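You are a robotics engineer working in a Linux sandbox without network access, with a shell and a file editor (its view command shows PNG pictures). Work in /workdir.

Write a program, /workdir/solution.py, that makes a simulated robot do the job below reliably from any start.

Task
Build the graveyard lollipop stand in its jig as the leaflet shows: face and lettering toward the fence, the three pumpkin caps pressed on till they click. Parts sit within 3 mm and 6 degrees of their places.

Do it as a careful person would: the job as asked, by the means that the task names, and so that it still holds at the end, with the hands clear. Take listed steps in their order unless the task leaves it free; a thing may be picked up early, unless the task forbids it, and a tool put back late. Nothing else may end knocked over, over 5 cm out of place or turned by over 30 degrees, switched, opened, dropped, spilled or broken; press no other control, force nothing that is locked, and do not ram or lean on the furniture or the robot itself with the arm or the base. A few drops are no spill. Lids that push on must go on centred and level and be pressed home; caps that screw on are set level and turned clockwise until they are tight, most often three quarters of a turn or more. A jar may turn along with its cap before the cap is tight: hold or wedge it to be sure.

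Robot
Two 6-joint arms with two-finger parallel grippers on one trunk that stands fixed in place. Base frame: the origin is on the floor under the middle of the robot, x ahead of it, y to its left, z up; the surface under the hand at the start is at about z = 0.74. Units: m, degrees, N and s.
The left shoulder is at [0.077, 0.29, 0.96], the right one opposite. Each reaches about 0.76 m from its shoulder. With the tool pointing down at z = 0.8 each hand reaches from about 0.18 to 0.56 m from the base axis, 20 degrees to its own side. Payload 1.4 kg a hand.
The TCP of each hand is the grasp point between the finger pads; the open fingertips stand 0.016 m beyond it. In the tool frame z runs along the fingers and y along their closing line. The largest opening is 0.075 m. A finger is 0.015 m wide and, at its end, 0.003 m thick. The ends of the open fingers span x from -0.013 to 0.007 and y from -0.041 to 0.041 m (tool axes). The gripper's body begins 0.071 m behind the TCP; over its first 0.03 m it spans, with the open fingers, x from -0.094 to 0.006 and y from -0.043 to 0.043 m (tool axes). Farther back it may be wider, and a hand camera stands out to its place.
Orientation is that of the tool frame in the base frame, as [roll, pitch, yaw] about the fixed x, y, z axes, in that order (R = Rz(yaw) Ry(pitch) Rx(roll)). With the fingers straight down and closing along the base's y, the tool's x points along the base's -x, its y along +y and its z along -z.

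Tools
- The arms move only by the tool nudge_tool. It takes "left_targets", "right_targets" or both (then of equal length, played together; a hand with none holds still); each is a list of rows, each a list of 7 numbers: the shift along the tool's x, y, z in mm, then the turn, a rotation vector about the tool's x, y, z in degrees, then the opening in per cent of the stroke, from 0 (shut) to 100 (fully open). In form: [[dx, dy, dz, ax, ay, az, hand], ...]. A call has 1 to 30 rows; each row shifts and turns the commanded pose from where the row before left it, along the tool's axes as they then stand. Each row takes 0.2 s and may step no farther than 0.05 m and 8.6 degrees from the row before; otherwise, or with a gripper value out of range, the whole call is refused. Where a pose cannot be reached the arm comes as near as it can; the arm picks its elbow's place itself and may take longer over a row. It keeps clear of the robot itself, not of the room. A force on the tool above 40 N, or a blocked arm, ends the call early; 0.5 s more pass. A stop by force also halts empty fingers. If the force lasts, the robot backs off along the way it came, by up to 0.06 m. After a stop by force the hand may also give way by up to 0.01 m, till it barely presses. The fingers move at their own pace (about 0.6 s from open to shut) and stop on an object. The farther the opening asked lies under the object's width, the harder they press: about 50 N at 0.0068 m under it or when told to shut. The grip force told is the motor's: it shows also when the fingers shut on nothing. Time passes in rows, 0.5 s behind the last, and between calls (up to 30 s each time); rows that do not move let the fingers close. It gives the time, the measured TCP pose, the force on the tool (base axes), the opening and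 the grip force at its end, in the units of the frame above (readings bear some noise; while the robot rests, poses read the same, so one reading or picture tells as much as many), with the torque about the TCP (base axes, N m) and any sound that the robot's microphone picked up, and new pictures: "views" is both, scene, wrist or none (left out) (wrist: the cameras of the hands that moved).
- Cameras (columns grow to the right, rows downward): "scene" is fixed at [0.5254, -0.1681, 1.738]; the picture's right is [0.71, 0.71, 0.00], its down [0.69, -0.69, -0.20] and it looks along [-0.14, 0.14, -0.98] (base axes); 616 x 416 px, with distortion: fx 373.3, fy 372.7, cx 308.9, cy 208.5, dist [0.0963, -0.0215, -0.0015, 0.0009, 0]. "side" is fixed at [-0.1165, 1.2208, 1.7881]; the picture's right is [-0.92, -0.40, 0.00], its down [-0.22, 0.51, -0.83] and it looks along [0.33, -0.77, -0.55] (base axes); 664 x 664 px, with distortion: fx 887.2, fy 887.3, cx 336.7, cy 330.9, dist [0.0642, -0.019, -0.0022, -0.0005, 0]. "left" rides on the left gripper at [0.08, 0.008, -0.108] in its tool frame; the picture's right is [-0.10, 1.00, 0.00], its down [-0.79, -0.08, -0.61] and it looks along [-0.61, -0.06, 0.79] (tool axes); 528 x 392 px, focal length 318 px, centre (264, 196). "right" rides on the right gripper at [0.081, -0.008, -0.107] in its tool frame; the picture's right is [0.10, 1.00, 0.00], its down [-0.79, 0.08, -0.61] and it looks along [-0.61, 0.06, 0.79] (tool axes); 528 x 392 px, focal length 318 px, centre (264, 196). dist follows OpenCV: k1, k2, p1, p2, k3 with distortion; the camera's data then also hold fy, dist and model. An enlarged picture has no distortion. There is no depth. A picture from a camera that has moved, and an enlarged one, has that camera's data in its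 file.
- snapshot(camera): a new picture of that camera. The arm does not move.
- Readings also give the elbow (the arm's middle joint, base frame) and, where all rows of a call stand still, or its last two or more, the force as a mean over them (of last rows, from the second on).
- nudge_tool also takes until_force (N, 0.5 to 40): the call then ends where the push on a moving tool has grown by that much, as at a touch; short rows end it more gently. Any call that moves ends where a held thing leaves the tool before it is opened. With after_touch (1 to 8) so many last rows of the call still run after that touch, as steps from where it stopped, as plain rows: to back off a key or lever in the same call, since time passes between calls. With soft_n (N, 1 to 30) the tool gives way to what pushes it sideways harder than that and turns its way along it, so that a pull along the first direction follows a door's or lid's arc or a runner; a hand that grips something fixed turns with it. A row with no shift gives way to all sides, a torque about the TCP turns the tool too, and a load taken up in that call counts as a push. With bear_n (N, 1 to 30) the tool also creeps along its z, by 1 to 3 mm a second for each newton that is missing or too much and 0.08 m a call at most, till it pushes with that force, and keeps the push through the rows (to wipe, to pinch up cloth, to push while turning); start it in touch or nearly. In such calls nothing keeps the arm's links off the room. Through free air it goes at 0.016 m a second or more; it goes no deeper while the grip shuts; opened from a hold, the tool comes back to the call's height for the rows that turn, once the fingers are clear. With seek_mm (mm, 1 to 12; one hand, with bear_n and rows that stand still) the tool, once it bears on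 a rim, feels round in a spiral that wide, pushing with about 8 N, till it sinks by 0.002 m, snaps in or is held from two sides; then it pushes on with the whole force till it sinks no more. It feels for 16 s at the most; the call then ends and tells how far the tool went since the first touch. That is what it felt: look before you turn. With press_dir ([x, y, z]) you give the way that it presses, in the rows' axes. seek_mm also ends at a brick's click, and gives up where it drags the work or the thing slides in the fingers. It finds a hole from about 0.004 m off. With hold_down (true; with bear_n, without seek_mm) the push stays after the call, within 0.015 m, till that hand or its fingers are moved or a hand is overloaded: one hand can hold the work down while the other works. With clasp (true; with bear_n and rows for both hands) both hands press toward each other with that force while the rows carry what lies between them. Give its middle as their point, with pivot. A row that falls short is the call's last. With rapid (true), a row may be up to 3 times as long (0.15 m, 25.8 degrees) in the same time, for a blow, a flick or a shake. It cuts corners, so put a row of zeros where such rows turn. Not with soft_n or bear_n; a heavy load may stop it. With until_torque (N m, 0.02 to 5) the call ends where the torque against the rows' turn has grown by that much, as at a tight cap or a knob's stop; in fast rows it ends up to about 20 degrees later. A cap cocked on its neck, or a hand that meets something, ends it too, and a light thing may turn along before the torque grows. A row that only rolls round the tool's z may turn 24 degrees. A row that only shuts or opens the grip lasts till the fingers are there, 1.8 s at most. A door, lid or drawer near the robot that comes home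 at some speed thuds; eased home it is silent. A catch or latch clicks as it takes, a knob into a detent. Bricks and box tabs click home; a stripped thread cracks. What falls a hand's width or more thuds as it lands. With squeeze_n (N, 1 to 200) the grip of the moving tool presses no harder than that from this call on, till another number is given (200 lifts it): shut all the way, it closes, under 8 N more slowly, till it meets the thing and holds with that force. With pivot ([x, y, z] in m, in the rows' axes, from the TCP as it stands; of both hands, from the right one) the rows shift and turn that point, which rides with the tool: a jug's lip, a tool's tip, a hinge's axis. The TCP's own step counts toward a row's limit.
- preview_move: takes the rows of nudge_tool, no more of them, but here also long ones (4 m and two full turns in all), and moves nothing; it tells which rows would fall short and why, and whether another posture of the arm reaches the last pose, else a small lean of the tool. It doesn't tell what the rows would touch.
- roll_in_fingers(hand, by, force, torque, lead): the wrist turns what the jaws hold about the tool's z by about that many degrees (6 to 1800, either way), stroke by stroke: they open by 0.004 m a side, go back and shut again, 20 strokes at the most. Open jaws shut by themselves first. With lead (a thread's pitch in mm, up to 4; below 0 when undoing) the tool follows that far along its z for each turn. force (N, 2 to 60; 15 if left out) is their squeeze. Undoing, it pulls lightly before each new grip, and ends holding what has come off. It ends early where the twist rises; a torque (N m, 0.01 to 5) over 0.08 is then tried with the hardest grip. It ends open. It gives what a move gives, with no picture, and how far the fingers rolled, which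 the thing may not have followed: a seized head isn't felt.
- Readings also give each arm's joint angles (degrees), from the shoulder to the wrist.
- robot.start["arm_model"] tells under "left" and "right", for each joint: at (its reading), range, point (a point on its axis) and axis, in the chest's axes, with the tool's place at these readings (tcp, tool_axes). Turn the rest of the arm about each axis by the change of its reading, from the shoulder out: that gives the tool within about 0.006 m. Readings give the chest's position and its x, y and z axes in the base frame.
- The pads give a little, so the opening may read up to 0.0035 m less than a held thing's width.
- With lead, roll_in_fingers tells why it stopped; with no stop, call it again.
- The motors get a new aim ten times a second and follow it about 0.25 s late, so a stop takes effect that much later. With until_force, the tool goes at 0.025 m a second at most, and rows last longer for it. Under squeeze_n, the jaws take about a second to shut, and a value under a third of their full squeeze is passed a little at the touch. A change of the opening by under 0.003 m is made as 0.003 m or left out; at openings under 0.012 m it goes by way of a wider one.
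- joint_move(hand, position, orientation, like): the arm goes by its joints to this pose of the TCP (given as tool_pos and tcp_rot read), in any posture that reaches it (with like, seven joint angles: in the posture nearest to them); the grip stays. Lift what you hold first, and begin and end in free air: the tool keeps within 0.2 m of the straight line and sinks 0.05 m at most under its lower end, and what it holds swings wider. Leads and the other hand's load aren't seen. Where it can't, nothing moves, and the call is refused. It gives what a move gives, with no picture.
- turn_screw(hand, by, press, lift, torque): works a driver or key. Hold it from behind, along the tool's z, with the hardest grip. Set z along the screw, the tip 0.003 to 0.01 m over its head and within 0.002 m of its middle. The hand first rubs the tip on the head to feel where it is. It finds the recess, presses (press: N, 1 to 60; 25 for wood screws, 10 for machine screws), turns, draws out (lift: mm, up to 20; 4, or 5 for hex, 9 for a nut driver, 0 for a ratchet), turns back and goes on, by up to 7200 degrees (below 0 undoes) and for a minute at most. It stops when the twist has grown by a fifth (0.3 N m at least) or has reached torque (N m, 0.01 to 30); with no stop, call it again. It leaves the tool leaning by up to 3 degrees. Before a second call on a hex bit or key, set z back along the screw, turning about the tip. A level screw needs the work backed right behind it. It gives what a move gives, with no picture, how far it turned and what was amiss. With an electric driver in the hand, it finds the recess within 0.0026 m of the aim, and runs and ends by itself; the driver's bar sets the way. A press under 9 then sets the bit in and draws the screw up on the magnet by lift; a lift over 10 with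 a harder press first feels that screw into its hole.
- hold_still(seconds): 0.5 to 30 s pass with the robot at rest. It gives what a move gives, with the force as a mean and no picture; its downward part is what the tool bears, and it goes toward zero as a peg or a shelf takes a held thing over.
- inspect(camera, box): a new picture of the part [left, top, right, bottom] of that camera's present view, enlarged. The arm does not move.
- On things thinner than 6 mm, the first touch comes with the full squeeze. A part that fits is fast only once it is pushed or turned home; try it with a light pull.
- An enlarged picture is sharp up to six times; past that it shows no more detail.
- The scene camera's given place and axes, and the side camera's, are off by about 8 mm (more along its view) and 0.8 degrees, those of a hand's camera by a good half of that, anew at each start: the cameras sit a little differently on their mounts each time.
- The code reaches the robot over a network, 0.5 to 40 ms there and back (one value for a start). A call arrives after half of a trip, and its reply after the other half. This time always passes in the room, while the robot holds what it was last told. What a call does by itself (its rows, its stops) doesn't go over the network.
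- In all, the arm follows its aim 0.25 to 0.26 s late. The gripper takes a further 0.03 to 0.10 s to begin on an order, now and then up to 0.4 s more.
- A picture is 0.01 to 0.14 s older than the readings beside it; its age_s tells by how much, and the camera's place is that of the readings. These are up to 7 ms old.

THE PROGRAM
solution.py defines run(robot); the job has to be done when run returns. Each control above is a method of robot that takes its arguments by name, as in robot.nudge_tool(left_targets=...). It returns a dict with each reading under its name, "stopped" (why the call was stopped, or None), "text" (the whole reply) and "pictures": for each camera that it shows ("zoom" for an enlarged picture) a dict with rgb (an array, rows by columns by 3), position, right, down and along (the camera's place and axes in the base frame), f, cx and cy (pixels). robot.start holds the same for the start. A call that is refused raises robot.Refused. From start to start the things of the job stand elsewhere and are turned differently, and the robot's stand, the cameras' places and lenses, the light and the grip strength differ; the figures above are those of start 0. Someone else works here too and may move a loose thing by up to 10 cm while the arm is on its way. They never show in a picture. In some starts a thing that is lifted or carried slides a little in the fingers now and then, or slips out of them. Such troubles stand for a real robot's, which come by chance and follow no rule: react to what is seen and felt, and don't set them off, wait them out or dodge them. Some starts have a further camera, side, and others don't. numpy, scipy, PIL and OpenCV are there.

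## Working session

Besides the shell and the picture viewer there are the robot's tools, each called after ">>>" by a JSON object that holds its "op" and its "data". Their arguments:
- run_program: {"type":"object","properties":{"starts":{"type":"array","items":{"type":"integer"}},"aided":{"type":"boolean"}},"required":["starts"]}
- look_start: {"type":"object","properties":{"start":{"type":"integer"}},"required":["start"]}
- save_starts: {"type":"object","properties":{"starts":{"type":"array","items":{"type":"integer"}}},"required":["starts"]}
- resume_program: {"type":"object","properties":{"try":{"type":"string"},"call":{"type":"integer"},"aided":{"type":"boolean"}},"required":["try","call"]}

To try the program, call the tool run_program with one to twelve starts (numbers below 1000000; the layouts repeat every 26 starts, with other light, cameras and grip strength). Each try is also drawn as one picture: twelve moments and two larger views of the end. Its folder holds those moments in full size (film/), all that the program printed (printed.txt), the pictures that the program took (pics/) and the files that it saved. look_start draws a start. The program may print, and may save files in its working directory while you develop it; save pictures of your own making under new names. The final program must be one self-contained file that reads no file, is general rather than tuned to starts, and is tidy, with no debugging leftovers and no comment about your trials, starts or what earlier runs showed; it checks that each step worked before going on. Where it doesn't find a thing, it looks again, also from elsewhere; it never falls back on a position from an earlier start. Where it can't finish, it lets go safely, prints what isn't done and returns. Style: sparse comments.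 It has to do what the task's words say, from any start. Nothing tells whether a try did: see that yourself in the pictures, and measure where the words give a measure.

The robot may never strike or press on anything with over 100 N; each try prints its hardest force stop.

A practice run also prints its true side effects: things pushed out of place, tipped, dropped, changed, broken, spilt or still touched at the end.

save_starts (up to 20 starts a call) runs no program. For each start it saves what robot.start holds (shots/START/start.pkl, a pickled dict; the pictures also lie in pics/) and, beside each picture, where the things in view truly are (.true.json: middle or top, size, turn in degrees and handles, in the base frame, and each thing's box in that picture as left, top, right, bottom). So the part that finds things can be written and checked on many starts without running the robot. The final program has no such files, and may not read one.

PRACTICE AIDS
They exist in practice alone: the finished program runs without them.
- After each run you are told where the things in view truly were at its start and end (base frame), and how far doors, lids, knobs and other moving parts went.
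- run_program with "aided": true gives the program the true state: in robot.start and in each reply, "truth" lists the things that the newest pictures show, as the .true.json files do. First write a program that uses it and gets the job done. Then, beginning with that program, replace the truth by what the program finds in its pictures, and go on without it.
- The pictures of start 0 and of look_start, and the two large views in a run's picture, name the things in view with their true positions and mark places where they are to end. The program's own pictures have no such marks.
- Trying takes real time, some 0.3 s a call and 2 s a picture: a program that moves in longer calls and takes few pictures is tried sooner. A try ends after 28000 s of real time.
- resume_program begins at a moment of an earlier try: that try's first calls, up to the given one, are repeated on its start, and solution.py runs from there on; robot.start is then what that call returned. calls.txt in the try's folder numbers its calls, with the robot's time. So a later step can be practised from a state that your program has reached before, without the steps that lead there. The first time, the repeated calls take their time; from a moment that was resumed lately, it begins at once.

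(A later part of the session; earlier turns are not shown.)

```bash
cd /workdir && ls && wc -l src/*.py && cat src/50_rig.py
```

```text
__pycache__
build.sh
dev
pics
runs
shots
solution.py
src
start0
   244 src/10_geom.py
   158 src/20_shapes.py
   314 src/30_vision.py
   107 src/40_room.py
   430 src/50_rig.py
    69 src/55_calibrate.py
    46 src/60_bench.py
   221 src/65_survey.py
   315 src/70_plan.py
   421 src/80_job.py
   343 src/90_run.py
  2668 total
# ------------------------------------------------------------------- robot

# Unknowns of an arm: joint zeros, sag under load, shift and turn of its camera and of its mount, shift of its tool.
ARM_SPREAD = np.r_[0.5, 0.5, 0.5, 2.6, 1.6, 2.8, 0, 0.025, 0.06, 0.14, 0, 0, [4.5 * MM] * 3, [0.35 * DEG] * 3,
                   [2 * MM] * 3, 0.25 * DEG, 0.3 * DEG, 0, [3.5 * MM] * 3]
SAG = np.array([0, 0.025, 0.04, 0.16, 0, 0])
DOWNWARD = np.array([0.0, 30, 90, 60, 90, 0])
BASE_SPREAD = np.array([0.02, 0.02, 1.5])
PLAY = 0.07
LEVER = np.array([0.5, 0.5, 0.4, 0.25, 0.2, 0.1]) * DEG
FRICTION = np.array([0.2, 0.5, -0.7, 0.7, 0.5, 0.5])
STIFFNESS = np.array([80.0, 80, 80, 10, 10, 10]) * DEG
PARKED = np.array([0.0, -48, 124, 73, 90, 0])
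RAISED = np.array([0.0, -30, 75, 25, 90, 0])


def zero_errors(read, errors):
    return errors[..., :6] + (SAG + errors[..., 6:12]) * gravity(read)


def tool_shift(hand, errors):
    """The shift with which the readings make up for the joint zeros while the tool points down."""
    return errors[..., 24:] + 1.1 * (forward(hand, DOWNWARD) - forward(hand, DOWNWARD + errors[..., :6]))[..., :3, 3]


def true_joints(hand, read, errors):
    return displaced(hand, read + zero_errors(read, errors), tool_shift(hand, errors))


def true_stand(hand, errors):
    at = frame(None, mount(hand))
    return at @ rx(-0.4 * SIDE[hand]) @ ry(-0.35) @ motion(errors[..., 18:24]) @ inv(at)


def camera_pose(picture):
    axes = np.array([picture['right'], picture['down'], picture['along']]).T
    return frame(Rotation.from_matrix(axes).as_matrix(), picture['position'])


class Arm:
    def __init__(self, hand):
        self.hand = hand
        self.errors = np.zeros(len(ARM_SPREAD))
        self.stand = true_stand(hand, self.errors)
        self.balance = np.ones(3)
        self.opening = WIDE
        self.held = self.grip = self.span = self.aim = None
        self.stopped = False

    def note(self, reply):
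        def value(name):
            return np.array(reply[f'{self.hand}_{name}'], float)

        self.reading = frame(Rotation.from_euler('xyz', value('tcp_rot'), degrees=True).as_matrix(), value('tool_pos'))
        self.read = inverse(self.hand, self.reading)
        if not self.read[2] > STRAIGHT + 4:
            self.read = np.delete(value('joint angles'), 2)
        self.width, self.force = float(value('grip_width')), value('ft_force')
        if self.held:
            self.held.pose = self.pose @ self.grip

    def forward(self, q):
        return forward(self.hand, q, self.stand)

    def inverse(self, pose):
        return inverse(self.hand, inv(self.stand) @ pose)

    @property
    def q(self):
        return true_joints(self.hand, self.read, self.errors)

    @property
    def pose(self):
        return self.forward(self.q)

    @property
    def commanded(self):
        q = true_joints(self.hand, inverse(self.hand, self.aim), self.errors)
        return q if np.isfinite(q).all() else self.q

    @property
    def lens(self):
        return LENS[self.hand] @ motion(self.errors[12:18])

    def about_read(self, q):
        q = displaced(self.hand, q, tool_shift(self.hand, self.errors), -1)
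        return q - zero_errors(q - zero_errors(q, self.errors), self.errors)

    def as_read(self, q):
        read = self.about_read(q)
        return 2 * read - self.about_read(true_joints(self.hand, read, self.errors))

    def leeway(self, q):
        """Room to each joint's limits, in degrees; other limits of the posture are scaled to count alike."""
        read = self.about_read(q)
        room = np.minimum(read - Q_LOW, Q_HIGH - read)
        room[..., 0] = np.minimum(room[..., 0], (np.minimum(wrist_radius(read), wrist_radius(q)) - 0.05) / 0.004)
        elbow = np.array((read[..., 2] - STRAIGHT - 7) / 2.5)
        folded = (read[..., 2] > 118) & (room.min(-1) > -9)
        elbow[folded] = gap_to_own_arm(self.hand, read[folded]) / (0.8 * MM)
        room[..., 2] = np.minimum(room[..., 2], elbow)
        return np.nan_to_num(room, nan=-9)

    def strain(self, q):
        """Cost of postures: it grows toward the limits and is infinite past them."""
        room = self.leeway(q)
        return np.where(room.min(-1) > 0, np.exp(-np.abs(room) / 4).sum(-1), np.inf)

    def lean(self, force, point):
        """How far the joints have to be sent beyond their place to push with the force at the point."""
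        wrench = np.r_[force, np.cross(point - self.pose[:3, 3], force)]
        return wrench @ jacobian(self.hand, self.q) / STIFFNESS

    def spheres(self, q=None, opening=None):
        """Centres and radii of the spheres round the arm and what it holds."""
        q = self.q if q is None else q
        X, radii = arm_at(self, q, self.width if opening is None else opening), RADII
        if self.held:
            skin = SKINS[self.held.kind]
            X = np.concatenate([X, apply(self.forward(q) @ self.grip, skin)], -2)
            radii = np.r_[radii, np.full(len(skin), MM)]
        return X, radii

    def hold(self):
        return Grip(self, inv(self.grip), self.span)

    def blockers(self):
        half = shift(y=self.width / 2)
        return [(FINGER, self.pose @ half), (FINGER, self.pose @ np.diag([1, -1, 1, 1]) @ half), (PALM, self.pose)]


SKINS = {kind: shape.skin() for kind, shape in SHAPES.items()}


class Rig:
    """Both arms, their calibration against the base, and the things round them."""

    def __init__(self, robot):
        self.robot = robot
        self.arms = [Arm(hand) for hand in SIDE]
        self.clicked = False
        self.note(robot.start)
        for arm in self.arms:
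            arm.aim = arm.reading
        self.things = [fixture(np.eye(4), (-130, 160), (-445, 445), (790, 854)),
                       zone(np.eye(4), (-130, 164), (-449, 449), (786, 858)),
                       zone(np.eye(4), (-130, 10), (-50, 50), (850, 1800))]
        self.base = None
        self.sightings = []
        self.z = np.zeros(3 + 2 * len(ARM_SPREAD))
        self.root = np.eye(len(self.z))

    def note(self, reply):
        for arm in self.arms:
            arm.note(reply)
        self.clicked |= any(sound in str(reply.get('heard')) for sound in ('snap', 'click'))
        return reply

    def other(self, arm):
        return self.arms[arm is self.arms[0]]

    def loose(self, *but):
        """The things whose place is known and that no hand holds."""
        held = [arm.held for arm in self.arms]
        return [thing for thing in self.things if not thing.lost and thing not in (*but, *held)]

    # Calibration

    def unknowns(self, z, arm):
        n = len(ARM_SPREAD)
        x, y, turn = np.moveaxis(z[..., :3] * BASE_SPREAD, -1, 0)
        first = 3 + n * self.arms.index(arm)
        return shift(x, y) @ self.first_base @ rz(turn), z[..., first:first + n] * ARM_SPREAD

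    def camera_on_base(self, z, arm, read):
        base, errors = self.unknowns(z, arm)
        tool = forward(arm.hand, true_joints(arm.hand, read, errors), true_stand(arm.hand, errors))
        return inv(base) @ tool @ LENS[arm.hand] @ motion(errors[..., 12:18])

    def sensitivity(self, arm, read):
        """Change of the camera's pose, in its own axes, with the unknowns and with the joints' play."""
        back = inv(self.camera_on_base(self.z, arm, read))
        by_z = twist(back @ self.camera_on_base(self.z + 0.01 * np.eye(len(self.z)), arm, read)).T / 0.01
        play = PLAY + np.repeat([0, 10], 3) * norm(tool_shift(arm.hand, arm.errors))
        return by_z, twist(back @ self.camera_on_base(self.z, arm, read + np.diag(play))).T

    def eye(self, arm):
        by_z, by_play = self.sensitivity(arm, arm.read)
        A = np.c_[1.5 * by_z @ self.root, 1.5 * by_play, np.diag([0.5 * MM] * 3 + [0.1 * DEG] * 3)]
        pose = arm.pose @ arm.lens
        guess = Guess(pose, about=pose)
        guess.root = np.linalg.cholesky(A @ A.T)
        return Eye(guess, arm.balance, self.hands())

    def learn(self, arm, eye):
        """Refits the unknowns with one more sighting of the base."""
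        A = np.c_[adjoint(inv(eye.pose)) @ eye.guess.gain(), self.sensitivity(arm, arm.read)[1]]
        whiten = np.linalg.inv(np.linalg.cholesky(A @ A.T + np.diag([0.2 * MM] * 3 + [0.03 * DEG] * 3) ** 2))
        self.sightings.append((arm, arm.read, inv(eye.pose) @ self.base.pose, whiten))
        self.adjust()

    def adjust(self):
        for _ in range(3):
            H, g = np.eye(len(self.z)), -self.z
            for seer, read, back, whiten in self.sightings:
                off = whiten @ twist(back @ self.camera_on_base(self.z, seer, read))
                J = whiten @ self.sensitivity(seer, read)[0]
                weight = 1 / np.sqrt(1 + (off @ off / 20) ** 2)
                H, g = H + weight * J.T @ J, g - weight * J.T @ off
            self.z = self.z + np.linalg.solve(H, g)
        self.root = np.linalg.cholesky(np.linalg.inv(H))
        for arm in self.arms:
            self.base.pose, arm.errors = self.unknowns(self.z, arm)
            arm.stand = true_stand(arm.hand, arm.errors)

    # Pictures

    def hands(self):
        return [blocker for arm in self.arms for blocker in arm.blockers()]

    def blockers(self, *but):
        return [(thing.shape, thing.pose) for thing in self.things
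                if thing not in but and thing.kind != 'zone' and not thing.lost]

    def wait(self, seconds=0.5):
        self.note(self.robot.hold_still(seconds=seconds))

    def look(self, arm):
        self.wait()
        return View(self.robot.snapshot(camera=arm.hand)['pictures'][arm.hand], self.eye(arm))

    def enlarge(self, camera, view, X):
        """An enlarged picture of the part of a view that shows the points X, or None."""
        uv = view.project(X)
        if not view.shows(uv, 0).any():
            return None
        uv = np.clip(uv, 0, view.size)
        most = min(4.0, 4500 * norm(X.mean(0) - view.eye.pose[:3, 3]) / view.f)
        size = view.size * max(((uv.max(0) - uv.min(0) + 16) / view.size).max(), 1 / most)
        if size[0] > 0.8 * view.size[0]:
            return None
        corner = np.clip((uv.max(0) + uv.min(0) - size) / 2, 0, view.size - size)
        box = [int(v) for v in (*corner, *(corner + size))]
        return View(self.robot.inspect(camera=camera, box=box)['pictures']['zoom'], view.eye)

    # Motion

    def clearance(self, arm, q, opening=None, things=None, apart=0.012):
        X, radii = arm.spheres(q, opening)
        return np.minimum(gap_to_room(X, radii, self.loose() if things is None else things),
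                          gap_to_spheres(X, radii, *self.other(arm).spheres()) - apart)

    def send(self, arm, aims, **options):
        """Plays commanded poses."""
        steps = twist(inv(np.concatenate([arm.aim[None], aims[:-1]])) @ aims) / np.repeat([MM, DEG], 3)
        rows = []
        for step in steps:
            count = int(max(norm(step[:3]) / 48, norm(step[3:]) / 8.4)) + 1
            parts = motion(np.arange(count + 1)[:, None] / count * step * np.repeat([MM, DEG], 3))
            rows += list(twist(inv(parts[:-1]) @ parts[1:]) / np.repeat([MM, DEG], 3))
        rows = np.c_[rows, np.full(len(rows), 100 * arm.opening / WIDE)]
        for i in range(0, len(rows), 30):
            try:
                reply = self.note(self.robot.nudge_tool(**{arm.hand + '_targets': rows[i:i + 30].tolist()}, **options))
            except self.robot.Refused as refusal:
                raise Trouble(f'a move was refused: {refusal}') from None
            arm.aim = arm.aim @ functools.reduce(np.matmul, motion(rows[i:i + 30, :6] * np.repeat([MM, DEG], 3)))
            if reply['stopped']:
                arm.aim, arm.stopped = arm.reading, True
                raise Trouble(f"the {arm.hand} arm was stopped: {reply['stopped']}")

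    def follow(self, arm, path, tremble=0.0, fade=1.8):
        """Follows joint angles. A tremble, which dies away at the end, keeps the joints' friction from biasing them."""
        tail = np.r_[np.arange(fade, 0.1, -0.2), 0, 0]
        sway = np.r_[np.full(len(path), tremble), tail] * (-1) ** np.arange(len(path) + len(tail))
        path = np.vstack([path] + [path[-1]] * len(tail)) + sway[:, None] * FRICTION
        self.send(arm, forward(arm.hand, arm.as_read(path)))

    def straight(self, arm, pose, step):
        """Joint angles along the straight way from the commanded pose."""
        start = arm.forward(arm.commanded)
        way = twist(inv(start) @ pose)
        count = int(max(norm(way[:3]) / step, norm(way[3:]) / DEG / 4)) + 1
        path = arm.inverse(between(start, pose, count))
        if np.isnan(path).any():
            raise Trouble('out of reach')
        return path

    def line(self, arm, pose, step=0.008, tremble=1.0, fade=1.2):
        self.follow(arm, self.straight(arm, pose, step), tremble, fade)

    def miss(self, arm, pose):
        off = twist(inv(arm.pose) @ pose)
        return norm(off[:3]) + 0.05 * norm(off[3:])

    def settle(self, arm, pose, within=1.0 * MM, tries=3, fade=1.8):
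        """Moves to a pose in free air, making up for where the arm comes to rest."""
        for _ in range(tries):
            if self.miss(arm, pose) < within:
                break
            self.line(arm, pose, fade=fade)
            arm.aim = arm.reading

    def set_opening(self, arm, opening, **options):
        opening = float(np.clip(opening, 0, WIDE))
        if opening != arm.opening:
            arm.opening = opening
            self.send(arm, np.array([arm.aim] * 3), **options)

    def waypoints(self, arm, ends):
        """Postures that may serve on the way between two others."""
        tools = arm.forward(ends)
        aside = np.repeat(tools, 12, 0)
        aside[:, :3, 3] += RNG.uniform((-0.03, -0.06, 0.01), (0.08, 0.06, 0.1), (24, 3))
        offsets = [shift(z=h) @ tools for h in (0.03, 0.07, 0.13)] + [tools @ shift(z=-d) for d in (0.04, 0.09)]
        blend = RNG.uniform(0, 1, (36, 1))
        high = blend * ends[0] + (1 - blend) * ends[1] + RNG.normal((0, -20, 0, 0, 0, 0), (15, 15, 18, 15, 15, 30), (36, 6))
        raised = [ends - (0, a, b, 0, 0, 0) for a, b in ((8, 0), (18, 0), (25, -15), (40, -25), (0, 15), (10, 25))]
        nodes = np.vstack([arm.inverse(np.concatenate([aside, *offsets])), *raised, high, PARKED, RAISED])
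        return nodes[np.isfinite(arm.strain(nodes))]

    def way_out(self, arm, q, opening):
        """Small steps that back the hand out of a cramped posture."""
        way, leeway = [q], min(arm.leeway(q).min(), 0)
        while len(way) < 16 and self.clearance(arm, way[-1][None], opening)[0] < 0.015:
            steps = way[-1] + unit(RNG.standard_normal((150, 6))) * 0.007 / LEVER
            steps = steps[arm.leeway(steps).min(1) >= leeway]
            if not len(steps):
                break
            tool = arm.forward(way[-1])
            moved = arm.forward(steps)[:, :3, 3] - tool[:3, 3]
            way.append(steps[np.argmax(self.clearance(arm, steps, opening) + 0.15 * moved @ (UP - tool[:3, 2]))])
        return np.array(way)

    def route(self, arm, goal):
        """Joint waypoints of a free way to the goal, or None."""
        opening = arm.width if arm.held else max(arm.width, arm.opening)
        way = self.connect(arm, np.array([arm.q, goal]), opening, 1.5 * MM)
        for slack in (1.5, 3, 5):
            if way is None:
                first, last = (self.way_out(arm, q, opening) for q in (arm.q, goal))
                way = self.connect(arm, np.array([first[-1], last[-1]]), opening, slack * MM)
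                way = way if way is None else np.vstack([first[:-1], way, last[-2::-1]])
        return way

    def connect(self, arm, ends, opening, slack):
        nodes = self.waypoints(arm, ends)
        nodes = np.vstack([ends, nodes[self.clearance(arm, nodes, opening) > 0.004]])
        at_ends, leeway = self.clearance(arm, ends, opening), min(arm.leeway(ends).min(), 0) - 1
        length = norm((nodes[:, None] - nodes) * LEVER, axis=2) + 0.03
        free = set()

        def blocked(i, j):
            q = np.linspace(nodes[i], nodes[j], int(length[i, j] / 0.008))
            need = (at_ends + 0.15 * norm((q[:, None] - ends) * LEVER, axis=2)).min(1)
            return (arm.leeway(q).min() < leeway
                    or (self.clearance(arm, q, opening) < np.minimum(need, 0.015) - slack).any())

        for _ in range(200):
            before = dijkstra(length, indices=0, return_predecessors=True)[1]
            if before[1] < 0:
                break
            way = [1]
            while way[0]:
                way.insert(0, before[way[0]])
            for i, j in zip(way, way[1:]):
                if (i, j) not in free and blocked(i, j):
                    length[i, j] = length[j, i] = np.inf
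                    break
                free.add((i, j))
            else:
                return nodes[way]
        return None

    def draw_out(self, arm):
        """Lifts the held part straight out of whatever it sits in."""
        lifts = shift(z=np.arange(0, 0.16, 0.005))
        lifts = lifts[np.isfinite(arm.inverse(lifts @ arm.pose)).all(1).cumprod() > 0]
        skins = apply(lifts @ arm.held.pose, SKINS[arm.held.kind])
        gaps = np.minimum(gap_to_things(skins, np.zeros(skins.shape[1]), self.loose()), 4 * MM)
        if len(gaps) and gaps[0] < 1 * MM:
            self.line(arm, lifts[gaps.argmax()] @ arm.pose, 0.004)

    def move(self, arm, goal):
        """Takes the arm to joint angles by a free way, parking the other arm if it is in the way."""
        if not np.isfinite(goal).all():
            raise Trouble('out of reach')
        if arm.held:
            self.draw_out(arm)
        other = self.other(arm)
        crowded = gap_to_spheres(*arm.spheres(goal[None]), *other.spheres())[0] < 0.012
        way = None if crowded else self.route(arm, goal)
        if way is None and norm((other.q - PARKED) * LEVER) > 0.02:
            self.travel(other, self.route(other, PARKED))
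            way = self.route(arm, goal)
        self.travel(arm, way)

    def travel(self, arm, way):
        if way is None:
            raise Trouble('no free way for the arm')
        path = []
        for a, b in zip(way, way[1:]):
            tools = arm.forward(np.linspace(a, b, 21))
            steps = twist(inv(tools[:-1]) @ tools[1:])
            count = int(20 * max(norm(steps[:, :3], axis=1).max() / 0.03, norm(steps[:, 3:], axis=1).max() / DEG / 7)) + 2
            share = np.linspace(0, 1, count + 1)[1:, None]
            path += [a + (b - a) * share, b[None]]
        path = np.vstack([way[0], *path])
        self.follow(arm, path[1:])
        arm.aim = arm.reading
        if self.miss(arm, arm.forward(way[-1])) > 0.025:
            self.follow(arm, path[norm((path - arm.q) * LEVER, axis=1).argmin()::-1])
            arm.aim = arm.reading
            raise Trouble('the arm fell short')

    def park(self, arm):
        if norm((arm.q - PARKED) * LEVER) > 0.02:
            self.move(arm, PARKED)

    def vantages(self, arm, point, distances, count=600, tilts=(-15, 60), lift=0.25):
        """Random postures from which the hand's camera has the point in view, clear of the fingers."""
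        toward = point - mount(arm.hand)
        yaw = np.arctan2(toward[1], toward[0]) / DEG + RNG.uniform(-90, 90, count)
        tools = tool_pose(yaw, RNG.uniform(*tilts, count), RNG.uniform(-110, 110, count) * RNG.uniform(0, 1, count) ** 0.5)
        spot = unit(np.array([0, -lift, 1])) * RNG.uniform(*distances, (count, 1))
        tools[:, :3, 3] = point - (tools @ arm.lens @ frame(None, spot))[:, :3, 3]
        q = arm.inverse(tools)
        return q[arm.strain(q) < 0.6]
```

```bash
cd /workdir && cat src/80_job.py
```

```text
# ---------------------------------------------------------------- handling

SQUEEZE = 40
LETTERING = {'round': (26, 50), 'pointed': (26, 50), 'cross': (43, 55), 'ghost': (55, 81)}


def surround(part, pad=0.012):
    return apply(part.pose, box_points(part.shape.low - pad, part.shape.high + pad))


def skin_of(part):
    return apply(part.pose, SKINS[part.kind][::4])


def faces_back(part, views, blockers):
    """Whether the views show the part's lettering, or its blank side, the other way round than its pose has it."""
    y, z = np.meshgrid(np.arange(-15, 15, 0.5), np.arange(*LETTERING[part.kind], 0.5))
    most, wrong = 900 if part.racked else 400, False
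    for view in views:
        origin = view.eye.pose[:3, 3]
        side = np.sign(apply(inv(part.pose), origin)[0])
        X = apply(part.pose, np.stack([4.5 * side + 0 * y, y, z], -1) * MM)
        uv = view.project(X)
        area = cv2.contourArea(uv[[0, 0, -1, -1], [0, -1, -1, 0]].astype(np.float32))
        covered = hidden(origin, X[::4, ::4].reshape(-1, 3), [*blockers, *view.eye.blockers]).mean()
        if area > most and view.shows(uv).all() and covered < 0.05:
            strokes = cv2.morphologyEx(sample(view.logs, uv).mean(2), cv2.MORPH_BLACKHAT, np.ones((17, 17), np.uint8))
            darkness = np.percentile(strokes, 92)
            most, wrong = area, darkness < 0.16 if side < 0 else darkness > 0.25
            print('      strokes', part.kind, side, round(area), np.percentile(strokes, 92))  # dev
    return wrong


class Hands:
    """Looking at parts, and taking, passing, setting down and inserting them."""

    def __init__(self, rig, survey):
        self.rig, self.survey = rig, survey

    # Seeing

    def views_of(self, arm, X):
        """The hand camera's picture, and an enlarged one of the points X."""
        view = self.rig.look(arm)
        close = self.rig.enlarge(arm.hand, view, X)
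        return [view, close] if close else [view]

    def base_views(self, arm, X):
        """Views whose camera pose is corrected by what they show of the base."""
        rig, views = self.rig, self.views_of(arm, X)
        sight(views[0].eye, rig.base.shape, rig.base.pose, views, rig.blockers(rig.base))
        return views

    def vantage(self, arm, X, distances, unlike=(), but=(), elevation=45, keep_off=()):
        """A posture whose camera sees the points X well, from another side than the directions unlike."""
        rig, other, middle = self.rig, self.rig.other(arm), X.mean(0)
        q = np.vstack([rig.vantages(arm, middle, span, count, (-25, 75))
                       for span, count in ((distances, 2500), ((distances[1], 0.5), 800))])
        lenses = (arm.forward(q) @ arm.lens)[:, :3, 3]
        rays = unit(lenses - middle)
        cost = (arm.strain(q) + ((angle(rays, UP) - 90 + elevation) / 30) ** 2 + 7 * norm(lenses - middle, axis=1)
                + 0.7 * norm((q - arm.q) * LEVER, axis=1))
        for ray in unlike:
            cost += 3 * (rays @ unit(ray)) ** 4
        free = []
        for batch in np.array_split(np.argsort(cost), len(q) // 200 + 1):
            batch = batch[rig.clearance(arm, q[batch], WIDE, apart=0.015) > 0.015]
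            for posture in keep_off:
                batch = batch[gap_to_spheres(*arm.spheres(q[batch], WIDE), *other.spheres(posture)) > 0.02]
            free += list(batch)
            if len(free) > 100:
                break
        if not free:
            raise Trouble('no place to look from')
        spheres = arm_at(other, keep_off[0] if len(keep_off) else other.q, other.width)
        blockers = rig.blockers(*but)
        return q[min(free[:150], key=lambda k: cost[k] + 6 * (shaded(lenses[k], X, spheres, RADII)
                                                             | hidden(lenses[k], X, blockers)).mean())]

    def watch(self, arm, *where, **how):
        self.rig.set_opening(arm, WIDE)
        self.rig.move(arm, self.vantage(arm, *where, **how))

    def nearer_arm(self, point):
        return min(self.rig.arms, key=lambda arm: norm(point - mount(arm.hand)))

    def fit(self, part, guess, views, least=0.5):
        """Sets a resting part's pose from the views if they show it."""
        fit = Fit(part.shape, guess, views, self.rig.blockers(part))
        if fit.support < least or fit.points < 25:
            return None
        part.put(fit.pose)
        return fit

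    def expect(self, part, guess, views, least=0.5):
        if not self.fit(part, guess, views, least):
            part.lost = True
            raise Trouble(f'the {part.kind} is not where it was')

    def resting(self, part, mm, turn):
        return Guess(part.pose, (mm, mm, 2.0), (2, 2, turn), frame(None, apply(part.pose, part.shape.middle)))

    def seated(self, part):
        return Guess(part.pose, (1, 1, 1), (3, 3, 1.5), part.pose)

    def examine(self, part, in_place=False):
        """Looks at a resting part from two sides and settles how it lies. Returns the views."""
        rig, kind, skin = self.rig, part.kind, skin_of(part)
        arm, at = self.nearer_arm(skin.mean(0)), apply(part.pose, anchor(kind))
        views, rays, poses, blockers = [], [], [part.pose], rig.blockers(part)
        for elevation in (58, 40):
            self.watch(arm, skin, (0.2, 0.3), rays, [part], elevation)
            views += self.views_of(arm, surround(part, 0.02))
            rays.append(views[-1].eye.pose[:3, 3] - skin.mean(0))
        if not (part.racked or in_place):
            x, y = grid(*[np.arange(-0.02, 0.0201, 0.002)] * 2)
            supports = self.survey.supports()
            spots = at + np.c_[x, y, 0 * x]
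            spots[:, 2] = part.pose[2, 3] if kind == 'rail' and not part.handled else ground_level(spots, supports)
            found = likely_poses(part, views[0], spots, blockers, LOOKS[kind][2], count=4)
            poses += [draped(kind, pose, supports) for pose in found]
        fit = best_fit(part, poses, views, blockers, (4, 4, 2), (4, 4, 4))
        if not fit:
            part.lost = True
            self.survey.phantoms += [] if in_place else [(kind, at)]
            raise Trouble(f'the {kind} is not where it seemed to be')
        part.put(fit.pose)
        if kind in LETTERING and faces_back(part, views, blockers):
            part.put(part.pose @ rz(180))
        return views

    def find_held(self, arm, views):
        """Measures how the part sits in the fingers, where it may have slid."""
        self.check_hold(arm)
        part, pose, best = arm.held, arm.held.pose, None
        for mm, degrees, particles in ((1.5, 2.5, 1500), (5, 8, 1500), (10, 20, 3000), (12, 45, 8000)):
            guess = Guess(pose, (mm, 1.5, mm), (2 + degrees / 4, degrees, 2 + degrees / 4), arm.pose)
            blockers = self.rig.blockers(part)
            fit = Fit(part.shape, guess, views, blockers, search(part.shape, guess, views, blockers, particles))
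            if fit.points >= 25 and fit.support > (best.support + 0.04 if best else 0.45):
                best = fit
            if best and best.support > 0.76 - degrees / 100:
                break
        if not best:
            raise Trouble(f'the {part.kind} is not to be made out in the hand')
        part.pose, arm.grip = best.pose, inv(arm.pose) @ best.pose

    def check_hold(self, arm):
        if arm.width < max(min(0.4 * arm.span, arm.span - 0.0035), 0.0008):
            part, arm.held = arm.held, None
            part.lost = part.slipped = True
            raise Trouble(f'the {part.kind} has slipped out')

    # Taking and letting go

    def pick(self, part, grip, views, lift=LIFT):
        """Takes a part that has been examined in the views."""
        close = self.stand_off(part, grip)
        self.expect(part, self.resting(part, 3, 2), close, 0.4)
        self.expect(part, self.resting(part, 2, 2), views + close)
        self.close_in(part, grip)
        if grip.arm.q[2] < 55 and self.fit(part, self.resting(part, 1.5, 1), self.own_views(grip.arm, part), 0.7):
            self.rig.settle(grip.arm, part.pose @ grip.pose, 0.8 * MM, 2, fade=1.2)
        self.take(part, grip)
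        if lift:
            self.rig.line(grip.arm, shift(z=lift) @ grip.arm.pose, 0.005)
            self.check_hold(grip.arm)

    def stand_off(self, part, grip):
        """Brings the hand before its grip and returns its views."""
        rig, arm = self.rig, grip.arm
        q = arm.inverse(part.pose @ grip.pose @ shift(z=-APPROACH))
        if not np.isfinite(q).all():
            raise Trouble(f'the {part.kind} is out of reach')
        roomy = rig.clearance(arm, q[None], WIDE, apart=0 if rig.other(arm).held else -1)[0] > 0.008
        rig.set_opening(arm, WIDE if roomy else grip.width + grip.play)
        rig.move(arm, q)
        return self.own_views(arm, part)

    def own_views(self, arm, part):
        """Views whose camera pose is taken as read, so that the part is placed relative to the hand."""
        views = self.views_of(arm, surround(part, 0.006))
        views[0].eye.guess = Guess(views[0].eye.pose)
        return views

    def close_in(self, part, grip):
        rig, arm, tool = self.rig, grip.arm, part.pose @ grip.pose
        rig.set_opening(arm, grip.width + grip.play)
        rig.settle(arm, tool @ shift(z=-APPROACH), 3 * MM, 1)
        rig.settle(arm, tool @ shift(z=-0.02), 1.0 * MM, 2)
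        rig.settle(arm, tool, 0.8 * MM, 2, fade=1.2)

    def take(self, part, grip):
        rig, arm, tool = self.rig, grip.arm, part.pose @ grip.pose
        off = twist(inv(tool) @ arm.pose) * (1, 0, 1, 0, 1, 0)
        rig.set_opening(arm, 0, squeeze_n=SQUEEZE)
        rig.wait()
        self.trace('shut', off[:3], arm.pose, tool, arm)
        askew = grip.settled is not grip.pose
        if not max(grip.width - 0.0045, 0.001) < arm.width < grip.width + (0.009 if askew else 0.003):
            self.let_go(arm, grip.width + grip.play)
            raise Trouble(f'no proper hold of the {part.kind}')
        giver = rig.other(arm)
        arm.held, arm.grip, arm.span = part, inv(grip.settled @ motion(off)), grip.width
        part.racked, part.handled = False, True
        if giver.held:
            giver.held = None
            self.let_go(giver, giver.span + RELEASE_PLAY)
        part.put(arm.pose @ arm.grip)

    def let_go(self, arm, opening, loaded=True):
        """Takes the load off the fingers, opens them and draws back along them."""
        rig = self.rig
        if loaded:
            rig.line(arm, arm.pose)
        tool, arm.held = arm.pose, None
        rig.set_opening(arm, opening + 0.002)
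        rig.settle(arm, tool, 1.5 * MM, 1, fade=1.0)
        rig.line(arm, tool @ shift(z=-APPROACH), 0.006)

    def show(self, arm, pose):
        """Holds the part before the other hand's camera and measures the grip. Returns the views."""
        part, watcher = arm.held, self.rig.other(arm)
        self.rig.move(arm, arm.inverse(pose))
        self.check_hold(arm)
        skin = skin_of(part)
        self.watch(watcher, skin, (0.18, 0.26), [(arm.pose @ arm.lens)[:3, 3] - skin.mean(0)], [part], 35)
        views = self.views_of(arm, surround(part)) + self.views_of(watcher, surround(part))
        self.find_held(arm, views)
        return views

    def present(self, arm, planner):
        """Shows the part in an easy pose that is near the hand's own."""
        poses = planner.easy[arm]
        poses = poses[np.argsort(norm(twist(inv(arm.pose) @ poses) * (3, 3, 3, 1, 1, 1), axis=1))[:40]]
        room = self.rig.clearance(arm, arm.inverse(poses), apart=-1)
        self.show(arm, poses[np.minimum(room, 0.02).argmax()])

    def hand_over(self, grip, pose):
        """Passes the part into the grip, unless it has slid too far for that. Returns the arm that holds it."""
        giver = self.rig.other(grip.arm)
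        part, before = giver.held, giver.grip
        views = self.show(giver, pose)
        if hands_gap(giver.hold(), grip) < 0 or norm(twist(inv(before) @ giver.grip)[3:]) > 8 * DEG:
            return giver
        before = giver.grip
        close = self.stand_off(part, grip)
        self.find_held(giver, close)
        if norm(twist(inv(before) @ giver.grip) * (1, 1, 1, 0.04, 0.04, 0.04)) > 0.006:
            return giver
        self.find_held(giver, views + close)
        self.close_in(part, grip)
        self.take(part, grip)
        return grip.arm

    def set_down(self, arm, planner):
        """Puts the held part on a free piece of the bench."""
        rig, part = self.rig, arm.held
        pose = planner.resting_place(arm)
        if pose is None:
            raise Trouble(f'nowhere to put the {part.kind} down')
        tool = pose @ inv(arm.grip)
        rig.move(arm, arm.inverse(shift(z=LIFT) @ tool))
        self.check_hold(arm)
        rig.settle(arm, shift(z=0.004) @ tool)
        rig.line(arm, shift(z=-0.003) @ tool, 0.0015, fade=0.6)
        self.trace('down', 0, part.pose, pose, arm)
        self.let_go(arm, arm.span + RELEASE_PLAY)
        part.put(shift(z=TABLE_Z - apply(pose, np.vstack(part.shape.corners))[:, 2].min()) @ pose)

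    # Inserting

    def mouth(self, step, goal):
        """Points round the spot where the part enters."""
        shape = SHAPES[step.kind]
        half = np.array([0.008, 0.112 if step.kind == 'rail' else min(shape.high[1], 0.016)])
        z = step.rise + shape.low[2]
        return apply(goal, box_points((*-half, z + 0.001), (*half, z + 0.02)))

    def stereo(self, step, X):
        """Both hands' views of the points X, tied to the base and to the parts that the step builds on."""
        views = [view for arm in self.rig.arms for view in self.base_views(arm, X)]
        for under in step.on:
            fit = self.fit(under.part, self.seated(under.part), views)
            if fit and len(step.on) == 1:
                for eye, pose in fit.eyes.items():
                    eye.guess = Guess(pose, 0.3, 0.03)
        return views

    def attend(self, arm, step, goal, anew=False):
        """Sets the other hand to watch the spot where the held part enters, out of this arm's way."""
        watcher = self.rig.other(arm)
        tools = goal @ shift(z=np.array([step.rise + HOVER, step.rise / 2, 0])) @ inv(arm.grip)
        keep_off = arm.inverse(np.concatenate([tools, tools[-1:] @ shift(z=-APPROACH)]))
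        if np.isnan(keep_off[:3]).any():
            raise Trouble(f'the place of the {step.kind} is out of reach')
        X, skin = self.mouth(step, goal), SKINS[step.kind]
        foot = skin[skin[:, 2] < skin[:, 2].min() + 0.016][::3]
        if step.kind in STICK_HOLES:
            foot = np.stack(grid((-6, 0, 6), (-6, 0, 6), np.arange(0, 70, 12)), 1) * MM
        foot = apply(goal @ shift(z=step.rise + HOVER), foot)
        lenses = [tools[0] @ arm.lens] + [watcher.pose @ watcher.lens] * anew
        self.watch(watcher, np.vstack([X, foot]), (0.18, 0.32), [lens[:3, 3] - X.mean(0) for lens in lenses], [arm.held], 40,
                   keep_off[np.isfinite(keep_off).all(1)])

    def insert(self, arm, step, turn):
        """Lines the held part up over its place and lowers it; tells whether it went home."""
        rig, part = self.rig, arm.held

        def goal():
            return step.goal(rig.base.pose) @ turn

        def tool(height):
            return goal() @ shift(z=height) @ inv(arm.grip)

        q = arm.inverse(np.array([tool(step.rise + height) for height in (0.016, 0.008)]))
        if np.isnan(q).any(1).all():
            raise Trouble(f'the place of the {part.kind} is out of reach')
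        rig.move(arm, q[np.isnan(q).any(1).argmin()])
        self.check_hold(arm)
        X = self.mouth(step, goal())
        tip = np.array([0, 0, part.shape.low[2]])
        for radius in (1.5, 2.5, 3.5, 4.5):
            self.attend(arm, step, goal(), radius > 1.5)
            for _ in range(5):
                before = arm.grip
                self.find_held(arm, self.stereo(step, X))
                slid = norm(twist(inv(before) @ arm.grip) * (1, 1, 1, 0.04, 0.04, 0.04)) > 0.003
                if slid and np.isinf(held_costs(arm, goal()[None], rig.loose(), step.rise + HOVER)[0]):
                    return False
                off = apply(inv(goal()) @ part.pose, tip) - tip
                self.trace('hover', off, part.pose, goal(), arm)
                if norm(off[:2]) < 1.4 * MM and off[2] < step.rise + 2 * HOVER:
                    break
                rig.settle(arm, tool(step.rise + HOVER), 0.4 * MM)
            if self.lower(arm, step, goal(), radius * MM):
                return True
            rig.line(arm, tool(step.rise + HOVER), 0.004)
            rig.settle(arm, tool(step.rise + HOVER))
        raise Trouble(f'the {part.kind} does not go in')

    def trace(self, *what):
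        pass

    def lower(self, arm, step, goal, radius):
        """Lowers the held part along the goal's axis, circling where it catches; tells whether it is down."""
        rig, part = self.rig, arm.held

        def height():
            return (inv(goal) @ part.pose)[2, 3]

        def tool(level):
            return goal @ shift(z=level) @ inv(arm.grip)

        catches = 0
        rig.clicked = False
        while catches < 3:
            before = height()
            level = max(before - 0.009, -0.005)
            rig.line(arm, tool(level), 0.0015, fade=0.4)
            self.trace('lower', level, part.pose, goal, arm)
            if height() < (0.005 if step.kind == 'cap' else 0.0015):
                break
            if height() > before - 0.002:
                caught = height()
                self.circle(arm, tool(caught), radius, 0.007 + 0.003 * catches)
                self.trace('circle', caught, part.pose, goal, arm)
                catches += 1 if height() < caught - 0.002 else 2
        if step.kind == 'cap' and height() < step.rise - 0.002:
            self.press_home(arm, step)
            return True
        if height() > 0.004:
            return False
        self.push(arm, 4)
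        self.trace('pushed', 0, part.pose, goal, arm)
        return height() < 0.003

    def circle(self, arm, tool, radius, sink):
        """A spiral out and back about the tool pose, under a downward push that is spent after sinking so far."""
        t = np.linspace(0, 1, 56)
        r, a = radius * np.interp(t, (0, 0.8, 1), (0.2, 1, 0)), t * 14 * np.pi
        path = arm.inverse(shift(r * np.cos(a), r * np.sin(a)) @ tool)
        if np.isnan(path).any():
            raise Trouble('out of reach')
        lean = arm.lean(-UP, apply(arm.held.pose, (0, 0, arm.held.shape.low[2])))
        lean *= sink / (arm.pose[2, 3] - arm.forward(arm.q + lean)[2, 3])
        self.rig.follow(arm, path + lean * np.interp(t, (0, 0.05, 0.9, 1), (0.3, 1, 1, 0.3))[:, None], 1.0, 0.4)

    def push(self, arm, force):
        """Pushes the held part straight down and eases off again."""
        q = arm.q
        lean = arm.lean(-force * UP, arm.held.pose[:3, 3])
        rows = int(force / 3) + 2
        with contextlib.suppress(Trouble):
            self.rig.follow(arm, q + lean * np.linspace(0, 1, rows + 1)[1:, None], 0.7, 0.4)
        self.trace('push', force, arm.pose, arm.pose, arm)
        self.rig.follow(arm, np.linspace(arm.commanded, q, rows // 2 + 2)[1:], 0.7, 0.8)

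    def press_home(self, arm, step):
        for force in (10, 17, 23, 29, 34):
            if not self.rig.clicked:
                self.push(arm, force)
        step.clicked |= self.rig.clicked

    def plumb(self, arm, step):
        """Stands a lollipop upright in its hole, where it has play, and lets it come to rest between the fingers."""
        rig, part, ball = self.rig, arm.held, anchor(step.kind)
        for _ in range(4):
            self.find_held(arm, self.stereo(step, surround(part, 0.004)))
            top = apply(part.pose, ball)
            off = top - apply(step.goal(rig.base.pose), ball)
            off[2] = np.clip(off[2], 0, 0.002)
            self.trace('plumb', off, part.pose, step.goal(rig.base.pose), arm)
            if norm(off * (1, 1, 0.4)) < 0.7 * MM:
                break
            rig.line(arm, shift(*(top - off)) @ swing(part.pose[:3, 2], UP) @ shift(*-top) @ arm.pose, 0.001)
        rig.line(arm, arm.pose)
        rig.send(arm, np.array([arm.aim] * 4), squeeze_n=3)
        arm.held = None
        rig.set_opening(arm, arm.width + 0.0032)
        rig.wait(2)
```

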